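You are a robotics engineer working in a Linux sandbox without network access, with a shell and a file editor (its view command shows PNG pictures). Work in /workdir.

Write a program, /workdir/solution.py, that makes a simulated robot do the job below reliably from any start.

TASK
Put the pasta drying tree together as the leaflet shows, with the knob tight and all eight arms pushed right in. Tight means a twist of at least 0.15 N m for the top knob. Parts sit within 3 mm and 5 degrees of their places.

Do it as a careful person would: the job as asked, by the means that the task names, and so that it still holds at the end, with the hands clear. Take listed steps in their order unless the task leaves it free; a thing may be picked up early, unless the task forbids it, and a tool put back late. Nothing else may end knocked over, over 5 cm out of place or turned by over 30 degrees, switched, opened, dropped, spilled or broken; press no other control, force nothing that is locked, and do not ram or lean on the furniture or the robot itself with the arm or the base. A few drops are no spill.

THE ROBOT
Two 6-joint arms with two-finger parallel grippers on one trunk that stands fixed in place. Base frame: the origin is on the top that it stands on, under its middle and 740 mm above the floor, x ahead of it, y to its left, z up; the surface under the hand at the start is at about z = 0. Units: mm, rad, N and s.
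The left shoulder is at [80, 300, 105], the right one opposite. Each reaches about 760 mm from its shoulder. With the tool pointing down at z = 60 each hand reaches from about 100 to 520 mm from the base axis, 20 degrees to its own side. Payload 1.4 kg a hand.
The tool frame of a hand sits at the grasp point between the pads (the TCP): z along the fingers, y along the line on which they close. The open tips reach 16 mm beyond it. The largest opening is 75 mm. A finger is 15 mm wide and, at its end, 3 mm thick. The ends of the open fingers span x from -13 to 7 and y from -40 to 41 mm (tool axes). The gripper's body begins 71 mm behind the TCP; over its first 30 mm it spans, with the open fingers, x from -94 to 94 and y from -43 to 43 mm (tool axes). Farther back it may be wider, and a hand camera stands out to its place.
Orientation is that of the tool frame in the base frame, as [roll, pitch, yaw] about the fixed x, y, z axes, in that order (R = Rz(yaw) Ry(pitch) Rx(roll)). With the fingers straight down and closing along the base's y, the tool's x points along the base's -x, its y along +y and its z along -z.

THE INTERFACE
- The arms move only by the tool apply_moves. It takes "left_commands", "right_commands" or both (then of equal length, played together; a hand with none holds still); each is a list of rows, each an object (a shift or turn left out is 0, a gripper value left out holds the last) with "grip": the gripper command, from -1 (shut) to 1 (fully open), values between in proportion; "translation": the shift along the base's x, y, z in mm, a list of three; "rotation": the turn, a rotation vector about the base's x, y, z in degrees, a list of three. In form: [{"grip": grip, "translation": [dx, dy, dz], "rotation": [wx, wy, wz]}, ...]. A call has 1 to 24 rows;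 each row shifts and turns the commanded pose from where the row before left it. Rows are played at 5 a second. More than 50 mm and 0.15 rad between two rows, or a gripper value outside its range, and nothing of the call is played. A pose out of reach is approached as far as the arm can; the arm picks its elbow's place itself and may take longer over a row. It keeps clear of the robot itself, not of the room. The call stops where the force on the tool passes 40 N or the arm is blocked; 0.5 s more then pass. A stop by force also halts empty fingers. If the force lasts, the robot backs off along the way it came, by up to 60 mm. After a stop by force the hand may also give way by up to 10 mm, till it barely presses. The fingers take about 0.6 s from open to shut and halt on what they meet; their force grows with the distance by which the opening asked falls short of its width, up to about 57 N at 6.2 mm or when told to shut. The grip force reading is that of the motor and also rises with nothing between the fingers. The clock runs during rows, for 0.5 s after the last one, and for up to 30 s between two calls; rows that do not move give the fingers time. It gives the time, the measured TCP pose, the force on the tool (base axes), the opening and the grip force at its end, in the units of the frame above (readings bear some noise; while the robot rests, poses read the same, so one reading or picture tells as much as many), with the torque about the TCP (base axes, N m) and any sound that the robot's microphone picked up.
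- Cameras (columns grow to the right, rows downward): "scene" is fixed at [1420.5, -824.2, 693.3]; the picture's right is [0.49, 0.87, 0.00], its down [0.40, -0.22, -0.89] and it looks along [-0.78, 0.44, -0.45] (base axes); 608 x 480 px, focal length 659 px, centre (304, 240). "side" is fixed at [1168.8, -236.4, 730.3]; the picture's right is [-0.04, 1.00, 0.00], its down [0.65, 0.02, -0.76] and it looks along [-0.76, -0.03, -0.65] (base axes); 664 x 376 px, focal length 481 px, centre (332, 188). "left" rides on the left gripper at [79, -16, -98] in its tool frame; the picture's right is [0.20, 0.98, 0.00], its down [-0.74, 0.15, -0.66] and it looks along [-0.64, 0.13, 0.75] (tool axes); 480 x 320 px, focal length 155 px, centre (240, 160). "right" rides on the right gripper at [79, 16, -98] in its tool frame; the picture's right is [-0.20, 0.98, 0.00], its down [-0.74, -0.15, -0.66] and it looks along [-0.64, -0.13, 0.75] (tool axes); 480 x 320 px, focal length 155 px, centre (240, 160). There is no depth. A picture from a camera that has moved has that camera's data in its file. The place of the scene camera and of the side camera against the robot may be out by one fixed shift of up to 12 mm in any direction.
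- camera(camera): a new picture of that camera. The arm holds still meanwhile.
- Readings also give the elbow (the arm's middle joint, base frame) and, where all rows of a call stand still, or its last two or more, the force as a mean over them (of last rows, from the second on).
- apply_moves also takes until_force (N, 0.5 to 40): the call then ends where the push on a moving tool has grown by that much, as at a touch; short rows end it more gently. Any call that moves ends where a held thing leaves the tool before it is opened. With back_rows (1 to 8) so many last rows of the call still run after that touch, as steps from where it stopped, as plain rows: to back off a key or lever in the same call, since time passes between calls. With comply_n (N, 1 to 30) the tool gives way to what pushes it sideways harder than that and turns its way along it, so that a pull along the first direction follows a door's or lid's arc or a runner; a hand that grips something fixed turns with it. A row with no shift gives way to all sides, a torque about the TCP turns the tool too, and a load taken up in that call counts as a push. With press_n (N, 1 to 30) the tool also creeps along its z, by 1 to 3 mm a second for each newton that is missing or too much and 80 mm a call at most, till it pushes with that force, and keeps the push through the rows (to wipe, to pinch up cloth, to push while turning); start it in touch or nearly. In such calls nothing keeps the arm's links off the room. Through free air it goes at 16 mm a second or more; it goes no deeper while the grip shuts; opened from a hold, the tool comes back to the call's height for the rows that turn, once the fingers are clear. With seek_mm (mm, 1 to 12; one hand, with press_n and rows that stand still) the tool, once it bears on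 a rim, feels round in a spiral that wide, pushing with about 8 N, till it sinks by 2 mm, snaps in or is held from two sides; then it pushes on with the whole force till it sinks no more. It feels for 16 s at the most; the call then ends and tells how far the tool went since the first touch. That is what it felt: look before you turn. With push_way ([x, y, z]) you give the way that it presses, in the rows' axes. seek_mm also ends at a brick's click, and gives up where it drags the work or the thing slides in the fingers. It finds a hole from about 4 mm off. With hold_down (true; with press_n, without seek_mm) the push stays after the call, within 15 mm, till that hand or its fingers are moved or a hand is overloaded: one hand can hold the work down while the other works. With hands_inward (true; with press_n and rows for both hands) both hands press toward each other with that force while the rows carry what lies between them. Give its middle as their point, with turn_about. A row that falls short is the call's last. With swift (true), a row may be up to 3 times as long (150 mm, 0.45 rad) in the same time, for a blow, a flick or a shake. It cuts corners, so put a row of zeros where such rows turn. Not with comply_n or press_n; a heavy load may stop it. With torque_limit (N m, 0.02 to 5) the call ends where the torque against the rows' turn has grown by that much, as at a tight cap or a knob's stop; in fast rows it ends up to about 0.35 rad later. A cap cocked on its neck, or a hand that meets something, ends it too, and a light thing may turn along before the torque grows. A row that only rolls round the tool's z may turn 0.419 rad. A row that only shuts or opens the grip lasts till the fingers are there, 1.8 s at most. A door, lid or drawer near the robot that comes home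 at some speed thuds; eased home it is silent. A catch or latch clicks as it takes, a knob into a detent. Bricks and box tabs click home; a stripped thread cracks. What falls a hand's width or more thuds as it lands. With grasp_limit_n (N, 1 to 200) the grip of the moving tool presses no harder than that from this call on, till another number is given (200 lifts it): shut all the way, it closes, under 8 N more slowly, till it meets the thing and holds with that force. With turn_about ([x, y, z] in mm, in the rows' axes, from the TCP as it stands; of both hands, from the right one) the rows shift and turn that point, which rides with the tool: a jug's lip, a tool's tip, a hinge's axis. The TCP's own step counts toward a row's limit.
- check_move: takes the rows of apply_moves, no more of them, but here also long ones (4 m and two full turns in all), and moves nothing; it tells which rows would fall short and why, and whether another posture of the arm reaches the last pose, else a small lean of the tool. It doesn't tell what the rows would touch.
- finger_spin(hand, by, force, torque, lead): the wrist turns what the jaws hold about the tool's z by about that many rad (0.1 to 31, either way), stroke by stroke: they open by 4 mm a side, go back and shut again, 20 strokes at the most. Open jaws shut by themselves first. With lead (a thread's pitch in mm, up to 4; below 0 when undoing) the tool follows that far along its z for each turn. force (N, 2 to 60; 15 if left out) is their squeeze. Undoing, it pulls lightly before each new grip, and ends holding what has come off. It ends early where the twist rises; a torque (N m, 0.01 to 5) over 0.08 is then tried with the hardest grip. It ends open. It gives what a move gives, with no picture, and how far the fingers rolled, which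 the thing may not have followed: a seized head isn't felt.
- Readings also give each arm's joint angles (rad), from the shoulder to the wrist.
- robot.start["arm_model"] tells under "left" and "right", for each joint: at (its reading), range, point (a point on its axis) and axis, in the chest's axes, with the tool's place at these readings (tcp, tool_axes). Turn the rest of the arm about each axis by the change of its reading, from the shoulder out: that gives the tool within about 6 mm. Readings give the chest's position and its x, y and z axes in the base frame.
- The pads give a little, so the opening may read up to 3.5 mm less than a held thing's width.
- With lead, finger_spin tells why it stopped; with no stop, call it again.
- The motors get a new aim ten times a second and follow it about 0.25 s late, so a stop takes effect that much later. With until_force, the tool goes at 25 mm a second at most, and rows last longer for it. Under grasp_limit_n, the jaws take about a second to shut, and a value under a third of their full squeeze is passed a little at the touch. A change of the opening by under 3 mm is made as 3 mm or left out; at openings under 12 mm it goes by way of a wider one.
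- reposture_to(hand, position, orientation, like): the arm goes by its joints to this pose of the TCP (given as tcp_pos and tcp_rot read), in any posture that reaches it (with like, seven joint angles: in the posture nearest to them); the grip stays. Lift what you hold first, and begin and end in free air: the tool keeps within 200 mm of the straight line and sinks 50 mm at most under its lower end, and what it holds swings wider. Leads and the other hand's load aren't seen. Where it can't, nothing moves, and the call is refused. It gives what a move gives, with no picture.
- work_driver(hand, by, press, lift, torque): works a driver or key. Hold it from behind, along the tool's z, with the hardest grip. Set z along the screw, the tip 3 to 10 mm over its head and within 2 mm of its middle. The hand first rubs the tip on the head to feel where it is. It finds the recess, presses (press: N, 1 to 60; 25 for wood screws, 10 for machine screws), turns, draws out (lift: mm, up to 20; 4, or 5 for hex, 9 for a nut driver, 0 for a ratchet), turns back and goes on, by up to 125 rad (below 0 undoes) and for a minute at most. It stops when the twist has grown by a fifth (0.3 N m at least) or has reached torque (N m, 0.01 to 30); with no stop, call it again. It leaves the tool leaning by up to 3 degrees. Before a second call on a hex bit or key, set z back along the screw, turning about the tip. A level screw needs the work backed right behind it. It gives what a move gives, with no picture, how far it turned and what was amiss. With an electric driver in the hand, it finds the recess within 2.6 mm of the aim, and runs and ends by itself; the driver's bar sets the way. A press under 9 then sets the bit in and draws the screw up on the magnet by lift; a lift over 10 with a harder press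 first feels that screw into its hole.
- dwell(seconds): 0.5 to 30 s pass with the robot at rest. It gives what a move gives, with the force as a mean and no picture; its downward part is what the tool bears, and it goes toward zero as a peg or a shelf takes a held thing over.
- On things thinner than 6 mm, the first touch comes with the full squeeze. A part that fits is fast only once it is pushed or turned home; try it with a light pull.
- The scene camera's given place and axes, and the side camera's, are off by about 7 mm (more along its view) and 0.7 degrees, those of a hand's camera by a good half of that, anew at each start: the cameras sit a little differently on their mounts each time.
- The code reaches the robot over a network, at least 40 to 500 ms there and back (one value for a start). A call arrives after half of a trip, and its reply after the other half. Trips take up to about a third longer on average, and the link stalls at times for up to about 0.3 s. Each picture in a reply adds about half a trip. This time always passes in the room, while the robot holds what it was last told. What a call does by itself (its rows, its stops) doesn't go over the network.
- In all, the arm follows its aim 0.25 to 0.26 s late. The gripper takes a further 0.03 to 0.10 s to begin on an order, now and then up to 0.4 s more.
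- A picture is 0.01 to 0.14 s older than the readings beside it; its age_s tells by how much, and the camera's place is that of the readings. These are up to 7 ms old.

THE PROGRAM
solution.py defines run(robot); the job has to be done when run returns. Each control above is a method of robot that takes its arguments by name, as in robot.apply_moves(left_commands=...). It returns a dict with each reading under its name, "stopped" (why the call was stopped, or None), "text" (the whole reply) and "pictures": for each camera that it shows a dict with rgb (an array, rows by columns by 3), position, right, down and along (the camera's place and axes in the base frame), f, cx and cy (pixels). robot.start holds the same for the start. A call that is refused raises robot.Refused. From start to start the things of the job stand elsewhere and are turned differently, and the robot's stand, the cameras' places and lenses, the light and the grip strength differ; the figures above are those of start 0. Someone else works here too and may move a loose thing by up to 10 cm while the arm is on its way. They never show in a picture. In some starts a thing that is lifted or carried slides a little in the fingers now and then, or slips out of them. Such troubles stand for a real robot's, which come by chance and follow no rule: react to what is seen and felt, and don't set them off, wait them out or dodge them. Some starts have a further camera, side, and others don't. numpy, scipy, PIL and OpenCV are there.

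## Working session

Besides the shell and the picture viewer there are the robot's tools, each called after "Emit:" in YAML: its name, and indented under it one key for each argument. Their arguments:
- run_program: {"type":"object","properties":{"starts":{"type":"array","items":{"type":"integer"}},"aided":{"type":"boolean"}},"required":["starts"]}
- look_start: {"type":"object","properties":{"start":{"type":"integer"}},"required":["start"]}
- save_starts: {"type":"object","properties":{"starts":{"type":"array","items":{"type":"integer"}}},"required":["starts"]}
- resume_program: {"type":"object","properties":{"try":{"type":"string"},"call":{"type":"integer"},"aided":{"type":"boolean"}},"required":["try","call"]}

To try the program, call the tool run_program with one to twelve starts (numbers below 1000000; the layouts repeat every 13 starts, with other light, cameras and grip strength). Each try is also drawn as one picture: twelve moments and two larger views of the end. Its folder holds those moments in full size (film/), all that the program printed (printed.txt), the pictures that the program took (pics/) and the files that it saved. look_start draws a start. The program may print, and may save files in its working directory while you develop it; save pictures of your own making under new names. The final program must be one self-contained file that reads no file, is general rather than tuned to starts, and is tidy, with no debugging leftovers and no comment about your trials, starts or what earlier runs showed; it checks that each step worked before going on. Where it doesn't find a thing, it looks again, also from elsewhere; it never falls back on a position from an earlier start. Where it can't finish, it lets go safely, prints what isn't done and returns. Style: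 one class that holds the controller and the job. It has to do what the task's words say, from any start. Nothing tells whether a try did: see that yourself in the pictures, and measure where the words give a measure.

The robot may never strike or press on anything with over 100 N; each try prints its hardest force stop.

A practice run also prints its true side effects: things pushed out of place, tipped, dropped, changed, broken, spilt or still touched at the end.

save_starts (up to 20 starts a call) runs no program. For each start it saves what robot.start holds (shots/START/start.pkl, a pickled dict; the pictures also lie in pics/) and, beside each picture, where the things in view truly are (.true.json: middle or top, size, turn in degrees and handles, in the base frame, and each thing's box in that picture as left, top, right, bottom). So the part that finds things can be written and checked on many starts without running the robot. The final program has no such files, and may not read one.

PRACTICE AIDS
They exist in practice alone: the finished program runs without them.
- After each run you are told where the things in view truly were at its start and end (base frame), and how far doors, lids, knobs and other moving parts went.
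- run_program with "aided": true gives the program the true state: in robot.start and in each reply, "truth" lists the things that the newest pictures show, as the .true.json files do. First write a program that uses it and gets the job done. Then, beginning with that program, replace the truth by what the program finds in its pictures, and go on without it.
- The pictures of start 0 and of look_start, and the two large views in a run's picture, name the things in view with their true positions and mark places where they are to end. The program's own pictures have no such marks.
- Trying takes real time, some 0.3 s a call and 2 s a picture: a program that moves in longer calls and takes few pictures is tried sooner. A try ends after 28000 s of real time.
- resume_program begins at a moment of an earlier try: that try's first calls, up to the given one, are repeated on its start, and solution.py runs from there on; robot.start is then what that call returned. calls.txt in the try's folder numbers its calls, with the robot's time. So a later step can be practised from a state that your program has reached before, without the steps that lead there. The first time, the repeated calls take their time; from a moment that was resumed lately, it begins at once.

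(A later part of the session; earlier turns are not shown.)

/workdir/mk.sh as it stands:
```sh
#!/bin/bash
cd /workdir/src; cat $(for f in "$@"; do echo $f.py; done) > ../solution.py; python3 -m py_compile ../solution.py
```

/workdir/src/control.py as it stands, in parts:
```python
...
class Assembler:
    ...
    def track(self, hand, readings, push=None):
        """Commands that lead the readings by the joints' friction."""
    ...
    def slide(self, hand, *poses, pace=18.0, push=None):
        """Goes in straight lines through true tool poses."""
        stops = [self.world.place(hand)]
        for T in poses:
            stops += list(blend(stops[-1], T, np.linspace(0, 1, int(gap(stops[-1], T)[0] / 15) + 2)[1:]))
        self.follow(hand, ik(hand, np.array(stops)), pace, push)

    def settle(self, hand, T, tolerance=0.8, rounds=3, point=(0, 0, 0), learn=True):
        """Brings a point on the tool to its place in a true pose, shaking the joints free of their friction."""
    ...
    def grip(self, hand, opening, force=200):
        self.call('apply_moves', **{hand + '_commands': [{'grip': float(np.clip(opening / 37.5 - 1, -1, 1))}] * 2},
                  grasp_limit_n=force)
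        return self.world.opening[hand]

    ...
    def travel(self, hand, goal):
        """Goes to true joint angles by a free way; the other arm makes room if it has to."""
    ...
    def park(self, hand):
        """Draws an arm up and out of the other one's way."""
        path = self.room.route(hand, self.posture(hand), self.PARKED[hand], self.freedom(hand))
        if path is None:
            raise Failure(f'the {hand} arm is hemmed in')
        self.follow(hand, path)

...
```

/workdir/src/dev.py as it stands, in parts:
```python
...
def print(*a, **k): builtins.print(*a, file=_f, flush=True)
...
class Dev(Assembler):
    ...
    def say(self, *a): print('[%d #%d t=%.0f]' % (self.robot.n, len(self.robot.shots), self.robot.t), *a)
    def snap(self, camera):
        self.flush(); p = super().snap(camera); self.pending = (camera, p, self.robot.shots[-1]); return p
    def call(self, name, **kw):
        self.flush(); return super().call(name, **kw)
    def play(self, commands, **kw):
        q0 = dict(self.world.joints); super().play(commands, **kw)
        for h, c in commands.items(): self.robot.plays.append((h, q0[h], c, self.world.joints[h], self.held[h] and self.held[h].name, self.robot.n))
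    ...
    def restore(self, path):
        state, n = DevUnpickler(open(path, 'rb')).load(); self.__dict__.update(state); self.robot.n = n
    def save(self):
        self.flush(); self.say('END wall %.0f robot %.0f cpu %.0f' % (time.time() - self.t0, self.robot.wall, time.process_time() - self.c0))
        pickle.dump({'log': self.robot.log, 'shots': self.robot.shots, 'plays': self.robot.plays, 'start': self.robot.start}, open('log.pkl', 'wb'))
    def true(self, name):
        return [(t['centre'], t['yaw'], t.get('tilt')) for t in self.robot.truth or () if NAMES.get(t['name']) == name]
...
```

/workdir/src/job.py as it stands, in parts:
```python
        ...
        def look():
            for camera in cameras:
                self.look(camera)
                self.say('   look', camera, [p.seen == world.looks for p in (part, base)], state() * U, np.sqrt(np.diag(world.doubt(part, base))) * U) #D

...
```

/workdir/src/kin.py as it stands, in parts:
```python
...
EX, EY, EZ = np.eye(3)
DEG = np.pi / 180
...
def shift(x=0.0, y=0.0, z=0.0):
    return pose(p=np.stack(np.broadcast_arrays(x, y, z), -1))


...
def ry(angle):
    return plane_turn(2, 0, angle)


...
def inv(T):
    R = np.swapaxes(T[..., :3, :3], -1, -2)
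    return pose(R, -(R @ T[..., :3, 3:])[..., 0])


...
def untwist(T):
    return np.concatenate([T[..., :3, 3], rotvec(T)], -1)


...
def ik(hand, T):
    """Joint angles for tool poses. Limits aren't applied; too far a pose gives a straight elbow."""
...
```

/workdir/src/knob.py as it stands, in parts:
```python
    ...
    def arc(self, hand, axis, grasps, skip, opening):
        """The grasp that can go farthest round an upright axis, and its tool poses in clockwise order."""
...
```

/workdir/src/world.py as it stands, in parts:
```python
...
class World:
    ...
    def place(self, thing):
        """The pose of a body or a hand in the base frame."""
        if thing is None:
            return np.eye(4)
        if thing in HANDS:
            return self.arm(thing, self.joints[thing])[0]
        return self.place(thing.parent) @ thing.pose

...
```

View /workdir/start0/pics/000_scene.png

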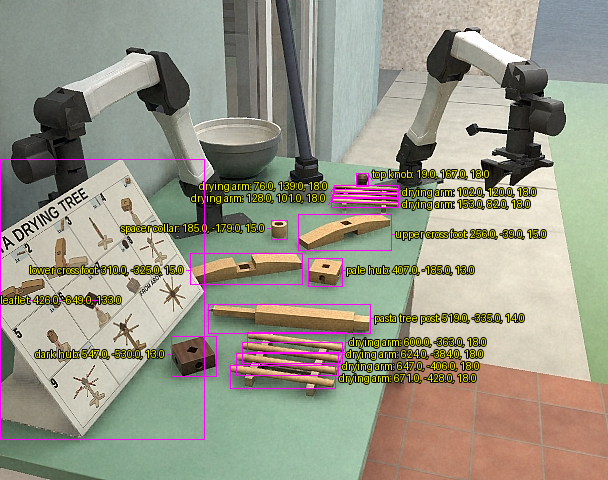

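```bash
cd /workdir && W=220 ./lg 030_start4 | head -90; W=220 ./lg 016_start4 | head -40
```

```text
[431 #0 t=1026] FETCH dowel direct 7.3 left detour inf None
[431 #0 t=1026] PICK left [ 0. 3.94 -24.31 76.59 76.59 -64.26] [-41.96 24.44 101.14 61.3 7.27 -46.36]
[434 #1 t=1034] hover dowel True [ 1.18 0.99 58.63 0.16 0.45 -0.33] [0.37 0.56 0.46 0.13 0.27 0.15]
[436 #1 t=1039] at grasp [ 0.39 -0.56 -2.05 0.03 0.07 -0.04]
[439 #2 t=1044] lifted 11.2 True [-0.79 -0.22 -3.94 -0.05 0.42 0.43] [0.32 1.09 0.44 1.13 0.31 0.5 ]
[439 #2 t=1044] PLANT left pale hub [ 0.06 1. -0. ] [-66.53 -12.32 150.37 -48.74 -53.38 -89.88] cam [-14.03 103.93 1.24] closing z -1.00
[442 #2 t=1056] observer True [-167.59 140.15 -41.22]
[442 #2 t=1056] CHECKPOINT plant0 wall 38 robot 36 cpu 2
[443 #3 t=1056] look left [1, 1] [ 0.25 0.9 -31.76] [-0.61 -0.09] lean [ 0.04 -0.02 0.07] 
[444 #4 t=1056] look right [1, 1] [ 0.08 -0.14 -31.62] [-0.46 1.16] lean [0.04 0.1 0.05] TRUE depth -30.2 dowel [311.0, 50.0, 222.0] -7.0 89 hub [304.0, -94.0, 223.0] -4.0 0
[447 #4 t=1070] settled [ 0.43 -0.33 -6.34]
[448 #5 t=1070] look left [1, 1] [-0.16 0.46 -5.69] [ 0.23 -0.27] lean [0.01 0.02 0.04] 
[449 #6 t=1070] look right [1, 1] [-0.16 0.31 -5.74] [ 0.23 -0.05] lean [0.01 0.02 0.03] TRUE depth -4.3 dowel [312.0, 24.0, 223.0] -4.0 90 hub [304.0, -94.0, 223.0] -4.0 0
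[451 #6 t=1082] settled [ -2.29 -0.29 -10.04]
[452 #7 t=1082] look left [1, 1] [-2.69 -0.24 -9.41] [0.08 0.14] lean [-0.01 -0.01 0.07] 
[453 #8 t=1082] look right [1, 1] [-2.68 -0.3 -9.44] [0.07 0.27] lean [-0. -0.02 0.07] TRUE depth -7.3 dowel [312.0, 27.0, 220.0] -6.0 90 hub [304.0, -94.0, 223.0] -4.0 0
[455 #8 t=1094] settled [-0.21 -0.28 -6.66]
[456 #9 t=1094] look left [1, 1] [ 0.05 -0.2 -6.39] [-0.04 0.03] lean [-0.04 -0.06 0.08] 
[457 #10 t=1094] look right [1, 1] [ 0.06 -0.24 -6.42] [-0.04 0.1 ] lean [-0.04 -0.06 0.09] TRUE depth -4.3 dowel [313.0, 24.0, 223.0] -6.0 90 hub [304.0, -94.0, 223.0] -4.0 0
[459 #10 t=1102] pushed [ 2.28 -0.72 5.51] miss [ 0.42 -1.64 0.59 0.09 -0.2 -0.02] [0.7, 0.0, 0.7]
[460 #11 t=1102] look left [1, 1] [ 2.39 2.69 -0.67] [-2.37 -0.45] lean [ 0.78 -3.05 7.12] 
[461 #12 t=1102] look right [1, 1] [ 2.36 0.98 -0.53] [-2.24 -0.66] lean [ 0.75 -1.23 6.67] TRUE depth 0.7 dowel [312.0, 12.0, 224.0] -7.0 90 hub [304.0, -101.0, 223.0] -3.0 2
[463 #12 t=1110] pushed [ 0.1 -0.48 4.74] miss [-0.84 0.81 0.56 0.16 0.21 -0.28] [-0.1, -0.3, -0.5]
[464 #13 t=1110] look left [1, 1] [-0.19 0.34 11.4 ] [ 1.33 -0.13] lean [ 0.13 -2.16 0.55] 
[465 #14 t=1110] look right [1, 1] [-0.12 0.25 11.42] [ 1.35 -0.12] lean [ 0.1 -2.83 0.23] TRUE depth 11.8 dowel [313.0, 7.0, 225.0] 5.0 91 hub [307.0, -95.0, 223.0] -3.0 1
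[467 #14 t=1118] pushed [ 0.51 0.17 17.45] miss [ 0.08 -0.34 -0.23 0.09 -0.06 -0.15] [-0.3, 0.8, 0.1]
[468 #15 t=1118] look left [1, 1] [ 0.14 0.68 15.71] [-0.76 0.67] lean [ 0.46 -4.03 2.46] 
[469 #16 t=1118] look right [1, 1] [ 0.18 0.37 15.78] [-0.72 0.14] lean [ 0.44 -3.94 2.13] TRUE depth 16.9 dowel [313.0, 0.0, 223.0] -6.0 90 hub [308.0, -97.0, 223.0] -3.0 1
[471 #16 t=1126] pushed [ 1.45 -0.8 21.11] miss [-0.75 -1.61 0.48 0. -0.19 0.15] [-0.4, 0.3, 0.2]
[472 #17 t=1126] look left [1, 1] [ 1.18 2.39 15.81] [-1.81 0.5 ] lean [ 1.16 -7.26 7.95] 
[473 #18 t=1126] look right [1, 1] [ 1.13 1.19 15.83] [-1.73 0.31] lean [ 1.19 -6.15 8.1 ] TRUE depth 16.9 dowel [314.0, -5.0, 225.0] -1.0 90 hub [309.0, -102.0, 224.0] -3.0 3
[475 #18 t=1134] pushed [ 0.89 -1.79 18.67] miss [-2.24 -0.7 0.86 0.1 -0.53 -0.19] [-0.5, 0.7, 1.2]
[476 #19 t=1134] look left [1, 1] [-0.08 -0.2 15.74] [-0.6 1.14] lean [ 1.45 -8.45 10.9 ] 
[477 #20 t=1134] look right [1, 1] [ 0. -0.06 15.84] [-0.54 0.87] lean [ 1.46 -9.12 10.31] TRUE depth 16.8 dowel [317.0, -8.0, 227.0] 12.0 92 hub [312.0, -105.0, 224.0] -3.0 3
[479 #20 t=1142] pushed [ 0.14 -0.48 16.39] miss [-2.07 -0.16 -0.54 0.09 -0.63 0.01] [-0.9, 1.7, 0.1]
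[480 #21 t=1142] look left [1, 1] [ 0.05 0.24 15.71] [-0.47 0.6 ] lean [ 1.7 -9.73 11.55] 
[481 #22 t=1142] look right [1, 1] [ 0.09 0.08 15.82] [-0.42 0.57] lean [ 1.73 -9.9 11.15] TRUE depth 16.8 dowel [318.0, -9.0, 227.0] 16.0 92 hub [313.0, -106.0, 224.0] -3.0 3
[483 #22 t=1150] pushed [ 0.31 -0.44 17.99] miss [ 0.23 -0.02 0.6 0.16 0.11 -0.26] [-0.1, 1.3, 0.5]
[484 #23 t=1150] look left [1, 1] [ 0.17 0.52 15.82] [-0.5 0.52] lean [ 1.88 -11.31 13.47] 
[485 #24 t=1150] look right [1, 1] [ 0.21 0.14 15.86] [-0.46 0.64] lean [ 1.89 -11.49 13.16] TRUE depth 16.8 dowel [320.0, -11.0, 227.0] 16.0 92 hub [314.0, -108.0, 224.0] -4.0 3
[487 #24 t=1158] pushed [-0.07 2.26 17.22] miss [ 0.7 0.16 -1.96 -0.04 0.2 -0.09] [-0.4, 0.5, -0.2]
[488 #25 t=1158] look left [1, 1] [ 0.18 1.6 15.65] [-0.15 0.54] lean [ 1.97 -11.41 15.22] 
[489 #26 t=1158] look right [1, 1] [ 0.24 0.95 15.8 ] [-0.05 0.17] lean [ 1.93 -10.88 14.99] TRUE depth 17.7 dowel [320.0, -13.0, 227.0] 17.0 92 hub [313.0, -109.0, 224.0] -4.0 3
[491 #26 t=1166] pushed [ 0.38 -2.15 16.23] miss [-0.84 -0.51 1.51 -0.22 -0.5 0.08] [0.2, 1.3, 0.6]
[492 #27 t=1166] look left [1, 1] [-0.01 0.13 15.86] [-0.12 0.16] lean [ 2.04 -13.04 16.13] 
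[493 #28 t=1166] look right [1, 1] [-0. -0.02 15.89] [-0.12 0.2 ] lean [ 2.05 -13.13 16.02] TRUE depth 16.7 dowel [323.0, -14.0, 227.0] 16.0 92 hub [316.0, -111.0, 224.0] -4.0 3
[496 #29 t=1171] look left [1, 1] [ 0.43 -0.03 16.98] [-2.33 0.27] lean [ 0.97 -5.82 7.34] 
[497 #30 t=1171] look right [1, 1] [ 0.41 0.18 16.47] [-2.39 -0.97] lean [ 0.87 -5.75 7.24] TRUE depth 15.4 dowel [319.0, -3.0, 220.0] -26.0 87 hub [309.0, -101.0, 223.0] -5.0 0
[497 #30 t=1171] CHECKPOINT planted1 wall 248 robot 242 cpu 7
[497 #30 t=1171] FETCH dowel direct 5.4 right detour inf None
[497 #30 t=1171] PICK right [ -0. 3.76 23.63 54.34 -54.34 77.6 ] [-69.47 28.27 98.97 49.76 -19.77 98.81]
[501 #31 t=1185] hover dowel True [-7. -0.58 55.28 -0.68 -0.16 0.21] [0.22 0.55 0.39 0.15 0.18 0.15]
[503 #31 t=1190] at grasp [-0.74 -1.36 1.25 0.53 0.13 -0.1 ]
[506 #32 t=1194] lifted 11.3 True [ 0.15 0.02 0.08 -0.06 0.02 0.16] [0.35 1.07 0.4 1.19 0.34 0.5 ]
[506 #32 t=1194] PLANT right pale hub [-0.1 -1. -0. ] [ 6.04 -31.99 116.72 61.99 -14.01 100.11] cam [-116.79 -39.56 23.52] closing z 0.50
[508 #32 t=1204] observer True [ -32.83 -170.75 48.73]
[508 #32 t=1204] CHECKPOINT plant1 wall 277 robot 269 cpu 8
[509 #33 t=1204] look right [1, 1] [ -1.56 5.89 -34.24] [ 0.29 -0.36] lean [ 0.09 -0.24 0.4 ] 
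[510 #34 t=1204] look left [1, 1] [ -0.68 5.57 -34.28] [-0.27 -0.14] lean [-0.07 -0.25 0.45] TRUE depth -33.3 dowel [300.0, -248.0, 222.0] 174.0 90 hub [309.0, -101.0, 223.0] -5.0 0
[513 #34 t=1218] settled [-0.71 2.51 -7.81]
[514 #35 t=1218] look right [1, 1] [-0.79 2.54 -8.19] [-0.02 -0.22] lean [-0.11 -0.14 0.65] 
[515 #36 t=1218] look left [1, 1] [-0.86 2.55 -8.18] [ 0. -0.23] lean [-0.2 -0.14 0.6 ] TRUE depth -7.3 dowel [300.0, -222.0, 222.0] 175.0 90 hub [309.0, -101.0, 223.0] -5.0 0
[517 #36 t=1230] settled [-0.52 -0.39 -8.39]
[518 #37 t=1230] look right [1, 1] [-0.4 0.06 -8.68] [0.04 0.02] lean [-0.22 -0.13 0.69] 
[519 #38 t=1230] look left [1, 1] [-0.42 0.05 -8.67] [-0. 0.01] lean [-0.25 -0.08 0.65] TRUE depth -7.5 dowel [298.0, -222.0, 223.0] 175.0 90 hub [309.0, -101.0, 223.0] -5.0 0
[521 #38 t=1242] settled [ 0.18 -1.04 -8.18]
[522 #39 t=1242] look right [1, 1] [ 0.07 0.4 -9.27] [ 0.2 -0.17] lean [-0.26 -0.05 0.83] 
[523 #40 t=1242] look left [1, 1] [ 0.19 0.34 -9.25] [ 0.14 -0.16] lean [-0.31 -0.04 0.8 ] TRUE depth -8.5 dowel [298.0, -223.0, 224.0] 175.0 90 hub [309.0, -101.0, 223.0] -5.0 0
[525 #40 t=1250] pushed [ 2.7 -0.16 4.48] miss [ 0.09 0.7 -1.86 -0.27 0.11 0.09] [1.0, 1.2, 1.3]
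[526 #41 t=1250] look right [1, 1] [ 1.58 -0.62 -1.12] [-1.5 -0.78] lean [0.73 0.84 5.81] 
[527 #42 t=1250] look left [1, 1] [ 1.52 -0.67 -1.11] [-1.61 -0.8 ] lean [0.79 0.58 5.96] TRUE depth 0.5 dowel [299.0, -208.0, 226.0] 175.0 90 hub [309.0, -95.0, 223.0] -4.0 2
[529 #42 t=1258] pushed [-0.22 0.41 4.66] miss [-0.47 0.08 0.64 0.35 -0.14 0.01] [2.2, 1.0, 0.7]
[530 #43 t=1258] look right [1, 1] [0.14 0.76 7.45] [ 1.07 -0.58] lean [0.49 0.91 3.3 ] 
[531 #44 t=1258] look left [1, 1] [0.4 0.59 7.48] [ 1.06 -0.69] lean [0.47 1.21 3.01] TRUE depth 8.7 dowel [302.0, -203.0, 227.0] 178.0 88 hub [309.0, -98.0, 223.0] -3.0 1
[533 #44 t=1266] pushed [-0.24 -0.19 15.07] miss [ 1.32 -0.3 0.97 -0.43 0.33 -0.16] [0.0, -0.5, 0.9]
[534 #45 t=1266] look right [1, 1] [ 0.57 0.4 15.89] [0.16 0.15] lean [0.34 1.09 2.11] 
[535 #46 t=1266] look left [0, 1] [ 0.6 0.36 15.89] [0.16 0.09] lean [0.29 1.24 1.93] TRUE depth 16.8 dowel [303.0, -196.0, 225.0] 177.0 89 hub [309.0, -99.0, 223.0] -4.0 1
[537 #46 t=1274] pushed [ 0.61 1.63 20.16] miss [-1.66 1.42 -0.46 -0.32 -0.15 0.15] [-1.4, 0.9, -1.7]
[538 #47 t=1274] look right [1, 1] [ 0.43 0.51 15.57] [-1.29 0.11] lean [0.91 2.44 6.8 ] 
[539 #48 t=1274] look left [1, 1] [ 0.3 0.54 15.54] [-1.13 0.02] lean [1. 2.32 6.94] TRUE depth 16.8 dowel [305.0, -191.0, 225.0] 177.0 89 hub [311.0, -94.0, 223.0] -4.0 2
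[541 #48 t=1283] pushed [ 0.56 -0.58 19.66] miss [-1.27 -0.49 -1.89 -0.24 -0.53 0.15] [1.6, -2.6, 2.5]
[542 #49 t=1283] look right [1, 1] [ 0.14 0.52 15.86] [-0.33 -0.47] lean [ 1.31 2.25 10.48] 
[543 #50 t=1283] look left [1, 1] [ 0.67 0.24 15.91] [-0.98 -0.25] lean [ 1.34 2.72 10.01] TRUE depth 17.7 dowel [304.0, -188.0, 227.0] 178.0 88 hub [311.0, -92.0, 223.0] -4.0 3
[545 #50 t=1291] pushed [ 0.77 0.62 17.71] miss [-0.98 0.68 -0.81 -0.09 -0.08 0.21] [-1.1, -0.2, -0.4]
[546 #51 t=1291] look right [1, 1] [ 0.45 0.32 16.02] [ 0.1 -0.19] lean [ 1.34 3.65 11.58] 
[547 #52 t=1291] look left [1, 1] [ 0.81 0.16 15.99] [-0.19 -0.05] lean [ 1.39 3.31 12.14] TRUE depth 16.6 dowel [305.0, -186.0, 229.0] 179.0 87 hub [312.0, -89.0, 224.0] -4.0 3
[549 #52 t=1299] pushed [ 0.11 0.48 17.18] miss [ 0.11 0.58 0.23 -0.06 0.03 -0.13] [-1.6, -1.8, -1.6]
[550 #53 t=1299] look right [1, 1] [ 0.27 0.4 16.02] [ 0.13 -0.21] lean [ 1.36 4.22 12.93] 
[551 #54 t=1299] look left [1, 1] [ 0.58 0.24 16.05] [-0.13 -0.13] lean [ 1.42 4.49 12.71] TRUE depth 16.6 dowel [307.0, -186.0, 229.0] 179.0 87 hub [314.0, -89.0, 224.0] -4.0 3
[554 #55 t=1304] look right [1, 1] [ 0.39 -0.16 16.93] [-2.02 1.99] lean [0.19 1.22 2.33] 
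[401 #1 t=973] 0 0 [-0.1 -0.1 -0.83 0.06 -0.14 -0.07] [0.0, 0.01, 0.09] [2.1, -1.2, 3.1] [ 0.66 -0.43 0.72 -0.86 0.89 0.68] -33.0 13.0 [([300.0, -100.0, 15.0], 14.0, 0)]
[403 #2 t=976] 0 1 [ 0.51 -1.04 -1.78 -0.06 -0.5 -0.03] [-0.12, 0.07, 0.1] [2.5, -0.5, 4.3] [ 1.16 -0.04 0.24 -0.52 1.47 0.83] -48.0 13.0 [([300.0, -100.0, 15.0], 14.0, 0)]
[405 #3 t=979] 0 2 [ 0.17 -1.18 -1.47 -0.18 -0.47 0.04] [-0.12, 0.08, 0.06] [1.5, 0.5, 4.4] [ 1.02 -0. 0.26 -0.49 1.39 0.82] -63.0 13.0 [([300.0, -100.0, 15.0], 14.0, 0)]
[407 #4 t=982] 0 3 [ 0.26 -0.46 -0.92 -0.3 -0.71 -0.01] [-0.01, -0.01, 0.1] [-0.4, -2.6, -3.7] [ 0.56 1.46 -1.82 1.88 0.94 0.93] -77.0 13.0 [([300.0, -100.0, 15.0], 14.0, 0)]
[409 #5 t=985] 0 4 [-0.63 -1.59 0.48 -0.37 -0.54 0.19] [0.01, -0.02, 0.1] [1.2, -3.2, -4.5] [ 0.94 1.41 -1.81 2.14 1.16 1.28] -92.0 13.0 [([300.0, -100.0, 15.0], 14.0, 0)]
[411 #6 t=988] 0 5 [-0.74 -2.04 0.9 -0.45 -0.45 0.08] [0.01, -0.02, 0.07] [0.5, -4.1, -4.7] [ 0.88 1.72 -2.2 2.59 0.94 1.81] -107.0 13.0 [([300.0, -100.0, 15.0], 14.0, 0)]
[417 #7 t=1000] 1 0 [ 1.57 0.18 -1.21 0.07 -0.08 -0.12] [-0.09, 0.06, 0.11] [2.8, -1.1, 4.0] [ 0.8 -0.18 0.3 -0.85 0.95 0.88] -122.0 13.0 [([300.0, -100.0, 15.0], 14.0, 0)]
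[419 #8 t=1004] 1 1 [ 1.4 -0.44 -1.06 -0.25 -0.14 -0.21] [-0.11, 0.03, 0.12] [2.9, -0.5, 3.2] [ 1. -0.25 0.36 -0.83 1.45 1.06] -137.0 12.0 [([300.0, -100.0, 15.0], 14.0, 0)]
[421 #9 t=1006] 1 2 [ 1.57 -0.78 -1.42 -0.65 -0.45 -0.34] [-0.1, 0.11, 0.2] [1.7, -0.3, 2.7] [ 1.22 0.23 -0.16 -0.33 2.04 1.3 ] -151.0 12.0 [([300.0, -100.0, 15.0], 14.0, 0)]
[423 #10 t=1009] 1 3 [ 0.59 -0.02 0.42 -1.09 -0.7 -0.28] [-0.03, -0.15, 0.24] [0.1, -2.4, -0.8] [ 1.12 1.58 -2.21 2.43 2.19 1.56] -165.0 9.0 [([301.0, -99.0, 15.0], 11.0, 0)]
[425 #11 t=1012] 1 4 [ 0.99 2.33 0.11 -1.59 -0.43 -0.2 ] [0.01, -0.01, 0.26] [0.6, -3.7, -0.2] [ 0.65 1.65 -2.32 2.85 2.07 1.78] -180.0 -5.0 [([304.0, -94.0, 15.0], -3.0, 0)]
[429 #13 t=1017] [304.39 -93.33 2.46 0.04 -0.03 -4.51] [([304.0, -94.0, 152.0], -4.0, 0)]
[429 #13 t=1017] CHECKPOINT screwed wall 115 robot 114 cpu 1
[{'name': 'top knob', 'centre': [304.0, -94.0, 309.0], 'size': [34.0, 34.0, 35.0], 'yaw': -179.0, 'tilt': 0, 'foot_top_z': [292.0, 327.0]}]
[429 #13 t=1017] END wall 115 robot 114 cpu 1
```

```bash
cd /workdir && W=220 ./lg 014_start4 | head -30; W=200 ./lg 015_start4 | head -40; tail -25 runs/015_start4/solution.py; W=200 ./lg 012_start4 | head -70
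```

```text
[205 #0 t=488] FETCH knob direct 2.7 right detour inf None
[205 #0 t=488] PICK right [ 2.17 2.17 24.57 136.94 56.72 -63.86] [72.87 52.67 59.52 36.17 40.98 46.79]
[211 #1 t=504] hover knob True [ 6.9 -4.62 62.65 0.57 0.61 -0.41] [0.61 0.44 0.37 0.15 0.16 1.51]
[212 #1 t=506] at grasp [ 8. -0.35 3.88 0.25 0.4 -0.51]
[215 #2 t=511] lifted 32.6 True [ 8.09 -0.24 2.25 0.19 1.18 -0.21] [0.66 0.58 0.35 0.86 0.92 0.5 ]
[215 #2 t=511] arc 13 [ 26.96 -7.85 73.02 72.47 -32. -29.79] [52.43 -7.93 73.1 72.37 31.84 30.35]
[219 #3 t=523] look right True [-0.15 -0.48 24.74 0.12 -0.01 -0.16] [([302.0, -98.0, 332.0], -155.0, 1)]
[220 #4 t=523] look left True [ 1.14 0.65 24.55 1.1 -0.96 -0.14] [([302.0, -98.0, 332.0], -155.0, 1)]
[224 #5 t=537] look right True [-0.41 -1.56 14.52 -0.32 0.07 -0.09] [([301.0, -100.0, 322.0], -155.0, 1)]
[225 #6 t=537] look left True [-0.11 -1.3 14.32 -0.45 0.07 -0.07] [([301.0, -100.0, 322.0], -155.0, 1)]
[225 #6 t=537] CHECKPOINT knob_hover wall 52 robot 50 cpu 2
[227 #6 t=545] pressed [-0.17 2.97 7.78 1.19 -0.56 0.5 ] [-0.5, 0.2, -1.3]
[228 #7 t=545] look right True [-0.45 0.84 7.24 0.95 -0.49 0.27] [([299.0, -97.0, 316.0], -154.0, 1)]
[229 #8 t=545] look left True [-0.55 0.78 7.21 0.85 -0.37 0.27] [([299.0, -97.0, 316.0], -154.0, 1)]
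[230 #8 t=552] turned [ 1.54 1.94 7.99 0.93 -0.94 -59.27] [-0.6, -2.5, -3.3] [0.07, 0.01, 0.08]
[231 #9 t=552] look right True [ 0.31 1.01 7.22 0.57 -0.83 -59.14] [([302.0, -98.0, 315.0], 146.0, 1)]
[232 #10 t=552] look left True [ 0.23 1.04 7.21 0.46 -0.79 -59.13] [([302.0, -98.0, 315.0], 146.0, 1)]
[235 #11 t=558] look right True [ 0.16 1.03 7.17 0.41 -0.8 -59.12] [([300.0, -100.0, 315.0], 146.0, 0)]
[236 #12 t=558] look left True [ 0.05 0.98 7.14 0.36 -0.69 -59.16] [([300.0, -100.0, 315.0], 146.0, 0)]
[236 #12 t=558] CHECKPOINT knob_on wall 85 robot 83 cpu 3
[{'name': 'lower cross foot', 'centre': [300.0, -100.0, 15.0], 'size': [240.0, 40.0, 30.0], 'yaw': 15.0, 'tilt': 0, 'foot_top_z': [0.0, 30.0]}, {'name': 'upper cross foot', 'centre': [300.0, -100.0, 15.0], 'size': [240.0
[236 #12 t=558] END wall 85 robot 83 cpu 3
[236 #0 t=0] left 26 -0.17346842124486694 [-78.32 31.6 42.9 70.38 -77.76 -54.21] [-39.66 26.33 52.57 58.97 76.41 47.05]
[236 #0 t=0] right 19 -0.4994163626139744 [ 18.93 -7.35 78.77 72.98 -52.1 -47.78] [60.58 -7.08 78.43 73.48 52.29 48.35]
[244 #1 t=584] 0 [-0.91 -0.28 -0.73 0.06 -0.06 -0.16] [-0.67 -0.63 -0.49 -0.24 -0.06 -0.32] [0.04, 0.0, 0.1] est z 296.55 yaw 13.5 True [([300.0, -100.0, 315.0], 57.0, 0)] [([300.0, -100.0, 152.0], 1
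[251 #2 t=600] 1 [-0.02 0.16 -1.27 0.24 -0.06 0.26] [-0.12 -0.65 -0.25 -0.4 0.02 -0.56] [0.05, -0.01, 0.07] est z 296.39 yaw 13.2 True [([300.0, -100.0, 315.0], -33.0, 0)] [([300.0, -100.0, 152.0
[258 #3 t=618] 2 [ 0.74 -0.93 -0.79 0.24 -0.06 0.06] [ 0.52 -1.58 -0.16 0.03 0.02 -0.47] [-0.05, 0.07, 0.06] est z 296.23 yaw 13.2 True [([300.0, -100.0, 315.0], -122.0, 0)] [([300.0, -100.0, 152.
[265 #4 t=635] 3 [ 0.38 -1.48 -0.88 0.34 0.16 0.33] [ 0.01 -1.28 0.04 -0.25 0.19 -0.67] [0.0, 0.0, 0.08] est z 295.94 yaw 13.2 True [([300.0, -100.0, 314.0], 149.0, 0)] [([300.0, -100.0, 152.0], 
[272 #5 t=653] 4 [ 0.75 -1.27 -1.33 0.11 0.09 0.16] [ 0.03 -1.93 0.27 -0.16 0.13 -0.49] [0.0, 0.01, 0.07] est z 295.79 yaw 13.6 True [([300.0, -100.0, 314.0], 59.0, 0)] [([300.0, -100.0, 152.0], 
[279 #6 t=670] 5 [-0.1 -1.27 -1.68 -0.1 0.02 0.18] [-0.64 -2.25 -0.42 -0.42 0.13 -0.47] [-0.01, 0.04, 0.08] est z 295.59 yaw 13.5 True [([300.0, -100.0, 314.0], -30.0, 0)] [([300.0, -100.0, 152.0
[286 #7 t=688] 6 [ 0.93 -1.3 -2.51 -0.01 0.05 0.12] [-1. -2.63 0.83 -0.36 -0.03 -0.45] [-0.02, 0.03, 0.06] est z 295.33 yaw 13.6 True [([300.0, -100.0, 314.0], -119.0, 0)] [([300.0, -100.0, 152.
[293 #8 t=705] 7 [ 1.47 -1.74 -2.09 0.14 -0.05 0.28] [-0.28 -2.52 1.05 -0.16 0.1 -0.41] [0.02, -0.03, 0.07] est z 295.10 yaw 13.6 True [([300.0, -100.0, 313.0], 151.0, 0)] [([300.0, -100.0, 152.0
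[300 #9 t=722] 8 [ 0.7 -2.47 -2.05 -0.11 -0.03 0.21] [-1.16 -2.7 1.34 -0.25 -0.09 -0.61] [0.02, -0.02, 0.03] est z 294.78 yaw 13.6 True [([300.0, -100.0, 313.0], 62.0, 0)] [([300.0, -100.0, 152.0]
[307 #10 t=740] 9 [ 0.45 -2.54 -1.57 -0. -0.17 0.17] [-0.75 -2.86 0.8 -0.4 -0.01 -0.56] [-0.03, 0.02, 0.05] est z 294.55 yaw 13.7 True [([300.0, -100.0, 313.0], -27.0, 0)] [([300.0, -100.0, 152.
[314 #11 t=757] 10 [ 1.14 -2.34 -2.72 0.2 0.03 0.14] [-1.49 -2.8 1.84 -0.29 0.11 -0.43] [0.02, 0.0, 0.06] est z 294.25 yaw 13.9 True [([300.0, -100.0, 313.0], -116.0, 0)] [([300.0, -100.0, 152.
[321 #12 t=774] 11 [ 0.73 -2.16 -2.22 0.02 -0.11 0.03] [-1.8 -3.24 1.81 -0.18 -0.14 -0.31] [-0.02, -0.02, 0.08] est z 294.07 yaw 13.8 True [([300.0, -100.0, 312.0], 155.0, 0)] [([300.0, -100.0, 15
[328 #13 t=792] 12 [ 1.49 -2.11 -1.66 -0.05 -0.09 0.32] [-0.55 -2.77 2.31 -0.3 0.2 -0.44] [0.01, -0.01, 0.15] est z 293.84 yaw 13.7 True [([300.0, -100.0, 312.0], 66.0, 0)] [([300.0, -100.0, 152.
[335 #14 t=809] 13 [ 2.58 -3.23 -1.83 -0.06 -0.18 0.38] [ 0.13 -3.06 2.09 -0.45 0.06 -0.52] [-0.04, 0.03, 0.08] est z 293.59 yaw 13.8 True [([300.0, -100.0, 312.0], -22.0, 0)] [([300.0, -100.0, 152
[342 #15 t=826] 14 [ 1.73 -2.28 -1.8 0. -0.02 0.39] [-0.35 -3.36 2.2 -0.2 0.07 -0.31] [0.01, 0.03, 0.08] est z 293.35 yaw 13.8 True [([300.0, -100.0, 312.0], -111.0, 0)] [([300.0, -100.0, 152
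[349 #16 t=843] 15 [ 2.6 -2.79 -1.99 0.07 -0.1 0.52] [ 0.11 -2.9 2.68 0.04 0.41 -0.4 ] [0.04, -0.07, 0.03] est z 293.03 yaw 13.6 True [([300.0, -100.0, 311.0], 159.0, 0)] [([300.0, -100.0, 152
[356 #17 t=860] 16 [ 2.84 -3.22 -2.08 -0.2 -0.21 0.38] [ 0. -2.93 2.86 -0.08 0.14 -0.47] [-0.01, -0.04, 0.09] est z 292.70 yaw 13.6 True [([300.0, -100.0, 311.0], 70.0, 0)] [([300.0, -100.0, 152
[363 #18 t=877] 17 [ 1.86 -3.43 -2.22 -0.1 -0.19 0.32] [-1.28 -4.07 3.26 -0.37 -0.01 -0.59] [-0.02, 0.01, 0.08] est z 292.17 yaw 14.0 True [([300.0, -100.0, 311.0], -19.0, 0)] [([300.0, -100.0, 152
[370 #19 t=895] 18 [ 2.21 -3.88 -2.78 -0.11 0.04 0.14] [-0.98 -3.74 2.91 0.04 -0.1 -0.55] [-0.01, -0.01, 0.1] est z 291.81 yaw 13.9 True [([300.0, -100.0, 311.0], -109.0, 0)] [([300.0, -100.0, 15
[377 #20 t=912] 19 [ 3.34 -4.31 -2.82 0.02 -0.07 0.16] [-0.38 -4.09 3.15 -0.2 0.06 -0.86] [0.02, 0.05, 0.12] est z 291.65 yaw 14.1 True [([300.0, -100.0, 310.0], 162.0, 0)] [([300.0, -100.0, 152.
[384 #21 t=929] 20 [ 1.52 -3.99 -2.35 -0.09 -0.2 0.3 ] [-1.84 -4.02 3.57 0.11 -0.08 -0.39] [0.01, -0.02, 0.09] est z 291.53 yaw 13.8 True [([300.0, -100.0, 310.0], 72.0, 0)] [([300.0, -100.0, 152.
[391 #22 t=946] 21 [ 1.71 -3.67 -2.87 -0.02 -0.24 0.28] [-1.94 -3.51 3.5 -0.03 0.07 -0.67] [0.01, 0.0, 0.1] est z 291.40 yaw 14.0 True [([300.0, -100.0, 310.0], -17.0, 0)] [([300.0, -100.0, 152.0]
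[394 #22 t=956] CHECKPOINT screwed wall 464 robot 460 cpu 5
[394 #22 t=956] END wall 464 robot 460 cpu 5
    d = Dev(robot)
    try:
        d.restore('/workdir/runs/014_start4/ck_knob_on.pkl'); W = d.world
        knob, post = d.part['knob'], d.part['post']
        W.reset(knob, post, shift(z=296), sigmas(0.7, 0.7))
        grasps = shift(z=22) @ ry(np.pi - np.arange(50, 95, 10) * DEG)
        for h in HANDS:
            T = d.arc(h, W.place(knob), grasps, [knob], 56); d.say(h, len(T), T[0][2, 2], ik(h, T[0]) / DEG, ik(h, T[-1]) / DEG)
        hand = 'right'
        A = inv(W.place(knob)) @ d.arc(hand, W.place(knob), grasps, [knob], 56)
        d.travel(hand, ik(hand, W.place(knob) @ A[0] @ shift(z=-58)))
        d.slide(hand, W.place(knob) @ A[0]); d.settle(hand, W.place(knob) @ A[0], rounds=1)
        for i in range(22):
            d.grip(hand, 0, 20); a = untwist(inv(W.place(knob) @ A[0]) @ W.place(hand)) * U
            d.slide(hand, *(W.place(knob) @ A[1:]), pace=30); b = untwist(inv(W.place(knob) @ A[-1]) @ W.place(hand)) * U; m = d.reply[hand + '_moment']
            d.grip(hand, 56)
            W.loosen(knob, sigmas((0, 0, 0.5), 0)); W.loosen(d.part['lower foot'], sigmas((1, 1, 0), (0, 0, 2))); d.look('left')
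            d.say(i, a, b, m, 'est z %.2f yaw %.1f' % (knob.pose[2, 3], yaw_of(W.place(post)) / DEG), knob.seen == W.looks, d.true('knob'), d.true('post'), d.true('lower foot'))
            if abs(d.true('post')[0][1] - 15) > 8: break
            d.slide(hand, *(W.place(knob) @ A[-2::-1]), pace=40)
        d.slide(hand, W.place(hand) @ shift(z=-58)); d.checkpoint('screwed')
    except Exception:
        print(traceback.format_exc())
    finally:
        d.save()
[24 #10 t=60] [('lower foot', 14, -1), ('upper foot', 14, -1), ('post', 11, -1), ('pale hub', 12, -1), ('dowel', 5, 11), ('dowel', 6, 11), ('dowel', 10, 11), ('dowel', 11, -1), ('dark hub', 5, -1), ('
[24 #10 t=60] CHECKPOINT survey wall 48 robot 44 cpu 4
[24 #10 t=60] site 0.0 300 -100 14.999999999999998
[24 #10 t=60] FETCH lower foot direct 4.0 right detour inf None
[24 #10 t=60] PICK right [-36. 0. 24. 0. 180.01 0. ] [ 29.51 -2.99 131.19 51.81 -0.08 0.9 ]
[28 #11 t=73] hover lower foot True [ 1.06 1.04 42.72 -0.28 -0.53 -0.23] [0.65 0.42 0.79 0.14 0.17 0.27]
[29 #11 t=76] at grasp [ 1.19 -1.15 0.4 0.25 0.11 0.26]
[32 #12 t=80] lifted 39.8 True [ 0.14 -0.29 -0.31 0.08 -0.39 0.05] [0.66 0.34 0.82 0.37 0.3 0.27]
[35 #13 t=86] put [ 2.31 0.44 0.71 -0.01 -0.64 0.05]
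[38 #14 t=90] after put True [ 1.03 -0.16 0.04 -0.05 -0.04 -0.09]
[38 #14 t=90] FETCH upper foot direct 4.1 right detour inf None
[38 #14 t=90] PICK right [ -36. 0. 24. -180.01 0. 0. ] [47.9 27.14 94.05 58.72 -0.06 37.16]
[41 #15 t=95] hover upper foot True [ 0.11 1.42 46.84 -0.33 0.22 0.1 ] [0.62 0.4 0.77 0.13 0.16 0.24]
[42 #15 t=98] at grasp [ 0.13 -1.19 -0.89 0.22 0.32 0.04]
[45 #16 t=102] lifted 39.8 True [-0.04 -0.22 -2.13 -0.12 0.18 -0.18] [0.64 0.32 0.79 0.3 0.39 0.27]
[47 #17 t=107] look right [True, True] [-0.15 -0.78 36.84 -0.51 0.66 0.19] [0.39 0.27 0.4 0.26 0.31 0.21]
[52 #18 t=126] look right [True, True] [ 0.42 0.26 34.23 0.04 0.1 0.3 ] [0.36 0.24 0.37 0.22 0.27 0.19]
[52 #18 t=126] CHECKPOINT upper_foot wall 112 robot 104 cpu 7
[53 #18 t=128] near [ 0.12 0.61 30.75 0.03 -0.13 0.16]
[54 #18 t=133] tried (0, 0) [ 0.13 -1.61 25.39 0.15 -0.13 -0.15] [1.2, -0.1, -2.1]
[55 #18 t=136] down [ 0.73 1.17 4.52 0.55 -0.92 0.1 ] [0.4, -0.2, 1.1]
[56 #18 t=141] home [-0.31 -0.12 0.36 0.39 -0.64 -0.01] [-2.2, -3.7, -2.0]
[59 #19 t=145] look right [True, True] [ 0.26 -0.22 -0.08 0.45 0.42 0.09] [0.33 0.27 0.38 0.38 0.25 0.22]
[59 #19 t=145] CHECKPOINT done_upper_foot wall 132 robot 124 cpu 8
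[59 #19 t=145] FETCH post direct 5.3 right detour inf None
[59 #19 t=145] PICK right [ -0. -6.55 84.59 -94.16 -94.16 -49.02] [-54.88 0.29 132.02 21.3 -23.81 -39.18]
[63 #20 t=154] hover post True [-0.21 0.79 47.19 -0.24 -0.07 -0.54] [0.4 0.66 0.67 0.13 0.21 0.16]
[64 #20 t=157] at grasp [ 5.9 1.25 3.67 -0.78 0.34 0.26]
[67 #21 t=161] lifted 27.6 True [ 4.25 -0.12 2.86 -0.15 0.06 0.29] [0.38 0.67 1.04 0.21 0.22 0.22]
[72 #22 t=178] look right [True, True] [ 1.79 2.16 42.39 0.79 -1.23 0.52] [0.41 0.48 1.03 0.29 0.39 0.23]
[73 #23 t=178] look left [True, True] [ 2.53 2.24 41.81 0.53 -0.77 0.41] [0.31 0.3 0.27 0.2 0.23 0.18]
[78 #24 t=197] look right [True, True] [-0.56 -0.75 32.75 -0.35 0.06 0.04] [0.29 0.33 0.4 0.19 0.23 0.17]
[79 #25 t=197] look left [True, True] [-0.37 -0.83 32.49 -0.4 0.17 -0.01] [0.26 0.25 0.23 0.16 0.18 0.15]
[79 #25 t=197] CHECKPOINT post wall 184 robot 175 cpu 9
[80 #25 t=200] near [-0.57 -0.46 31.85 -0.11 0.11 0.04]
[81 #25 t=205] tried (0, 0) [ 0.26 -1.02 24.95 0.01 0.23 0.17] [-1.8, 0.3, -1.1]
[82 #25 t=208] down [-1.37 -0.94 0.14 0.02 0.22 0.28] [0.7, -1.9, 3.1]
[83 #25 t=213] home [-2.12 -0.69 0.39 -0.15 0.4 0.1 ] [-0.4, -0.6, -0.3]
[86 #26 t=217] look right [True, True] [-0.34 0.27 0.03 -0.04 -0.08 -0.28] [0.31 0.37 0.48 0.24 0.24 0.29]
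[87 #27 t=217] look left [True, True] [ 0.22 0.36 0.19 -0.01 -0.05 -0.46] [0.26 0.28 0.25 0.19 0.18 0.21]
[87 #27 t=217] CHECKPOINT done_post wall 208 robot 199 cpu 10
[87 #27 t=217] FETCH pale hub direct 10.2 right detour inf None
[87 #27 t=217] PICK right [ 8.34 0. 18.66 0. 135.01 0. ] [ 7.21 -25.45 153.11 50.7 45.03 87.67]
[92 #28 t=229] hover pale hub True [-5.56 0.06 46.18 -0.09 -1.29 -0.08] [0.44 0.31 0.39 0.18 0.11 0.23]
[93 #28 t=233] at grasp [-2.03 -2.11 -0.44 0.15 -0.85 -0.24]
[96 #29 t=237] lifted 57.5 True [-2.85 -0.24 -0.86 0.06 -0.65 0.04] [0.51 0.28 0.37 0.26 0.24 0.38]
[101 #30 t=252] look right [True, True] [ 0.4 1.59 103.89 0.48 -0.2 0.44] [0.99 0.7 0.44 0.24 0.26 0.43]
[102 #31 t=252] look left [True, True] [ 0.51 1.3 104.04 0.58 -0.18 0.58] [0.61 0.62 0.26 0.2 0.21 0.29]
[111 #32 t=272] look right [True, True] [-0.94 0.14 87.73 -0.04 0.02 0.23] [0.67 0.55 0.43 0.19 0.2 0.31]
[112 #33 t=272] look left [True, True] [-0.87 0.09 87.98 0.03 0.03 0.24] [0.49 0.5 0.27 0.17 0.17 0.25]
[112 #33 t=272] CHECKPOINT pale_hub wall 271 robot 260 cpu 11
[114 #33 t=275] near [ 1.66 0.33 82.84 -0.08 0.08 -0.09]
[116 #33 t=281] tried (0, 0) [ 0.82 1.2 77.04 -0.22 0.23 -0.24] [0.6, 1.1, 1.0]
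[120 #33 t=290] down [ 1.35 1. 2.13 0.2 -0.28 0.09] [1.5, 2.7, 4.1]
[122 #33 t=295] home [ 1.39 0.26 1.83 0.09 -0.78 -0.08] [-1.0, -1.9, -1.4]
[126 #34 t=300] look right [True, True] [ 0.16 0.04 0.46 -0.03 -0.35 0.02] [0.43 0.34 0.3 0.31 0.28 0.42]
[127 #35 t=300] look left [True, True] [ 0.31 0.03 0.22 -0.09 -0.1 0.09] [0.31 0.31 0.23 0.2 0.2 0.25]
[127 #35 t=300] CHECKPOINT done_pale_hub wall 309 robot 298 cpu 12
[127 #35 t=300] FETCH collar direct 6.2 right detour inf None
[127 #35 t=300] PICK right [ -1.59 5.92 20.14 82.47 107.48 -38.46] [ 81.63 5.29 137.63 -12.64 -6.45 -5.35]
[131 #36 t=308] hover collar True [ 2.2 -0.85 45.31 0.34 0.46 -0.1 ] [0.29 0.58 0.35 0.13 0.17 1.51]
[132 #36 t=311] at grasp [ 0.41 -1.31 0.52 -0.25 0.28 0.2 ]
[135 #37 t=315] lifted 33.7 True [ 0.62 -0.19 -0.09 0.07 -0.41 -0.05] [0.31 0.71 0.44 1.12 0.49 0.49]
[140 #38 t=325] look right [True, True] [-0.15 -2.33 81.45 -0.22 -0.89 -0.34] [0.46 0.76 0.41 0.99 0.44 0.54]
[141 #39 t=325] look left [True, True] [ 2.04 -1.5 81.07 -0.46 -0.42 -0.33] [0.44 0.5 0.26 0.61 0.39 0.54]
[150 #40 t=346] look right [True, True] [-1.12 -0.58 59.32 -0.29 0.02 0.1 ] [0.38 0.56 0.28 0.6 0.36 0.54]
[151 #41 t=346] look left [True, True] [-1.4 -0.6 59.52 -0.27 -0.2 0.13] [0.37 0.41 0.22 0.45 0.34 0.53]
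[151 #41 t=346] CHECKPOINT collar wall 358 robot 345 cpu 14
[153 #41 t=348] near [ 0.52 -0.79 56.03 0.32 0.35 -0.03]
[155 #41 t=354] tried (0, 0) [ 0.44 -0.38 50.85 -0.05 0.18 -0.22] [0.2, 0.4, -1.6]
```

```bash
cd /workdir && grep -h "fall short\|other arm\|out of reach" runs/*/log.txt | sed 's/[0-9]\+/N/g' | sort | uniq -c | sort -rn | head -12 | cut -c1-400
cat > src/x5.py <<'EOF'

def run(robot):
    d = Dev(robot)
    try:
        d.restore('/workdir/runs/016_start4/ck_screwed.pkl'); W = d.world
        knob, post = d.part['knob'], d.part['post']
        grasps = shift(z=22) @ ry(np.pi - np.arange(50, 95, 10) * DEG)
        d.park('right')
        hand = 'left'
        A = inv(W.place(knob)) @ d.arc(hand, W.place(knob), grasps, [knob], 56)
        d.say(len(A), A[0])
        d.travel(hand, ik(hand, W.place(knob) @ A[0] @ shift(z=-58))); d.look(hand)
        d.slide(hand, W.place(knob) @ A[0]); d.settle(hand, W.place(knob) @ A[0], rounds=1); d.look(hand)
        def tell(tag, k):
            d.call('dwell', seconds=1); m = d.reply[hand + '_moment']; f = d.reply[hand + '_ft_force']
            b = untwist(inv(W.place(knob) @ A[k]) @ W.place(hand)) * U
            d.snap('right'); d.snap('scene')
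            d.say(tag, k, b, m, f, d.reply[hand + '_grasp_force'], d.true('knob'), d.true('post'), d.true('lower foot'))
        d.grip(hand, 0, 50); tell('grip', 0)
        push = (W.place(hand)[:3, 3], -9 * EZ)
        d.play({hand: d.track(hand, [W.joints[hand]] * 4, push)}); tell('press', 0)
        for k in range(0, len(A) - 3, 3):
            d.slide(hand, *(W.place(knob) @ A[k + 1:k + 4]), pace=30, push=push); tell('turn', k + 3)
            if d.reply[hand + '_moment'][2] > 0.6 or abs(d.true('post')[0][1] + 4) > 12: break
        d.play({hand: d.track(hand, [W.joints[hand]] * 4)}); tell('eased', k + 3)
        d.grip(hand, 56); tell('open', k + 3)
        d.slide(hand, W.place(hand) @ shift(z=-58))
    except Exception:
        print(traceback.format_exc())
    finally:
        d.save()
EOF
./mk.sh kin shapes picture world room control job knob arms dev x5
```

```text
      1   | N check_move None ['left hand would fall short: row N, N (row N: the arm would meet the other arm; short by N.N mm and N.N rad; no clear posture reaches the last pose from here; it does with the tool turned by [-N.N, -N.N, -N.N] rad about the base axes)']
```

Emit:
resume_program:
  try: "016_start4"
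  call: 429
  aided: true

```text
start 4: the program ran to its end; ended at 1084 s after 37 calls; force stops 0; side effects: none; picture: runs/032_start4/film.png
truly, at the start (base frame, mm): lower cross foot middle [258.0, -188.0, 15.0], turned 29.0 degrees; upper cross foot middle [237.0, -33.0, 15.0], turned -169.0 degrees; pasta tree post middle [213.0, -524.0, 14.0], turned 80.0 degrees; pale hub middle [210.0, -359.0, 13.0], turned -81.0 degrees; drying arm middle [286.0, -733.0, 18.0], turned 102.0 degrees; drying arm middle [280.0, -701.0, 18.0], turned 102.0 degrees; drying arm middle [273.0, -670.0, 18.0], turned 102.0 degrees; drying arm middle [266.0, -639.0, 18.0], turned 102.0 degrees; dark hub middle [138.0, -751.0, 13.0], turned -150.0 degrees; drying arm middle [276.0, 57.0, 18.0], turned 95.0 degrees; drying arm middle [273.0, 89.0, 18.0], turned 95.0 degrees; drying arm middle [270.0, 121.0, 18.0], turned 95.0 degrees; drying arm middle [267.0, 153.0, 18.0], turned 95.0 degrees; spacer collar middle [104.0, 97.0, 15.0], turned 165.0 degrees; top knob middle [311.0, 218.0, 18.0], turned 149.0 degrees; dowel rest middle [272.0, 104.0, 8.0], turned -175.0 degrees
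truly, at the end (base frame, mm): lower cross foot middle [309.0, -83.0, 15.0], turned -27.0 degrees; upper cross foot middle [309.0, -83.0, 15.0], turned -116.0 degrees; pasta tree post middle [309.0, -83.0, 152.0], turned -28.0 degrees; pale hub middle [309.0, -83.0, 223.0], turned -28.0 degrees; drying arm middle [286.0, -733.0, 18.0], turned 102.0 degrees; drying arm middle [280.0, -701.0, 18.0], turned 102.0 degrees; drying arm middle [273.0, -670.0, 18.0], turned 102.0 degrees; drying arm middle [266.0, -639.0, 18.0], turned 102.0 degrees; dark hub middle [309.0, -83.0, 279.0], turned 16.0 degrees; drying arm middle [276.0, 57.0, 18.0], turned 95.0 degrees; drying arm middle [273.0, 89.0, 18.0], turned 95.0 degrees; drying arm middle [270.0, 121.0, 18.0], turned 95.0 degrees; drying arm middle [267.0, 153.0, 18.0], turned 95.0 degrees; spacer collar middle [309.0, -83.0, 251.0], turned 74.0 degrees; top knob middle [309.0, -83.0, 309.0], turned 143.0 degrees; dowel rest middle [272.0, 104.0, 8.0], turned -175.0 degrees
```

```bash
cd /workdir && W=300 ./lg 032_start4; cat runs/032_start4/printed.txt | head; ls runs/032_start4
```

```text
[431 #0 t=1025] 26 [[-0.17 -0.17 0.97 0. ]
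 [-0.03 0.98 0.17 0. ]
 [-0.98 -0. -0.17 22. ]
 [ 0. 0. 0. 1. ]]
[441 #4 t=1049] grip 0 [-3.93 -1.24 -4.18 1.18 1.14 -1.06] [-0.07, -0.11, -0.04] [1.8, 6.6, -0.2] 50.9 [([304.0, -94.0, 309.0], -177.0, 0)] [([304.0, -93.0, 152.0], -2.0, 0)] [([304.0, -93.0, 15.0], -2.0, 0)]
[445 #6 t=1054] press 0 [-1.81 -1.12 -4.12 1.05 1.65 -0.74] [-0.12, -0.08, 0.0] [0.4, -2.0, 7.0] 50.8 [([304.0, -94.0, 309.0], -177.0, 0)] [([304.0, -93.0, 152.0], -2.0, 0)] [([304.0, -93.0, 15.0], -2.0, 0)]
[449 #8 t=1061] turn 3 [-2.79 3.77 -1.7 -0.77 -0.5 -1.62] [-0.12, 0.01, 0.35] [-1.7, -4.4, 10.2] 51.2 [([307.0, -89.0, 310.0], 170.0, 1)] [([305.0, -91.0, 152.0], -5.0, 1)] [([304.0, -92.0, 15.0], -3.0, 0)]
[453 #10 t=1066] turn 6 [-2.76 6.4 -2.6 -1.41 -0.14 -1.15] [-0.08, 0.05, 0.34] [-1.1, -2.2, 9.4] 51.3 [([308.0, -88.0, 310.0], 156.0, 1)] [([305.0, -88.0, 152.0], -15.0, 1)] [([303.0, -88.0, 15.0], -13.0, 0)]
[457 #12 t=1071] turn 9 [-2.36 10.58 -3.13 -2.59 -0.06 -0.8 ] [-0.08, 0.06, 0.33] [-0.9, -2.8, 10.9] 50.8 [([311.0, -86.0, 310.0], 142.0, 1)] [([310.0, -84.0, 152.0], -29.0, 1)] [([309.0, -83.0, 15.0], -27.0, 0)]
[461 #14 t=1076] eased 9 [-4.31 11.5 -3.17 -2.83 -0.4 -1.29] [-0.02, 0.04, 0.11] [-1.5, -0.2, 2.7] 51.2 [([311.0, -86.0, 310.0], 142.0, 1)] [([310.0, -84.0, 152.0], -29.0, 1)] [([309.0, -83.0, 15.0], -27.0, 0)]
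[465 #16 t=1080] open 9 [ 0.56 12.43 -4.17 -2.92 0.78 -0.39] [-0.11, -0.03, 0.06] [-1.5, 0.4, 0.9] 0.0 [([309.0, -83.0, 309.0], 143.0, 0)] [([309.0, -83.0, 152.0], -28.0, 0)] [([309.0, -83.0, 15.0], -27.0, 0)]
[466 #16 t=1084] END wall 102 robot 101 cpu 1
calls.txt
film
film.png
log.pkl
log.txt
pics
printed.txt
solution.py
```

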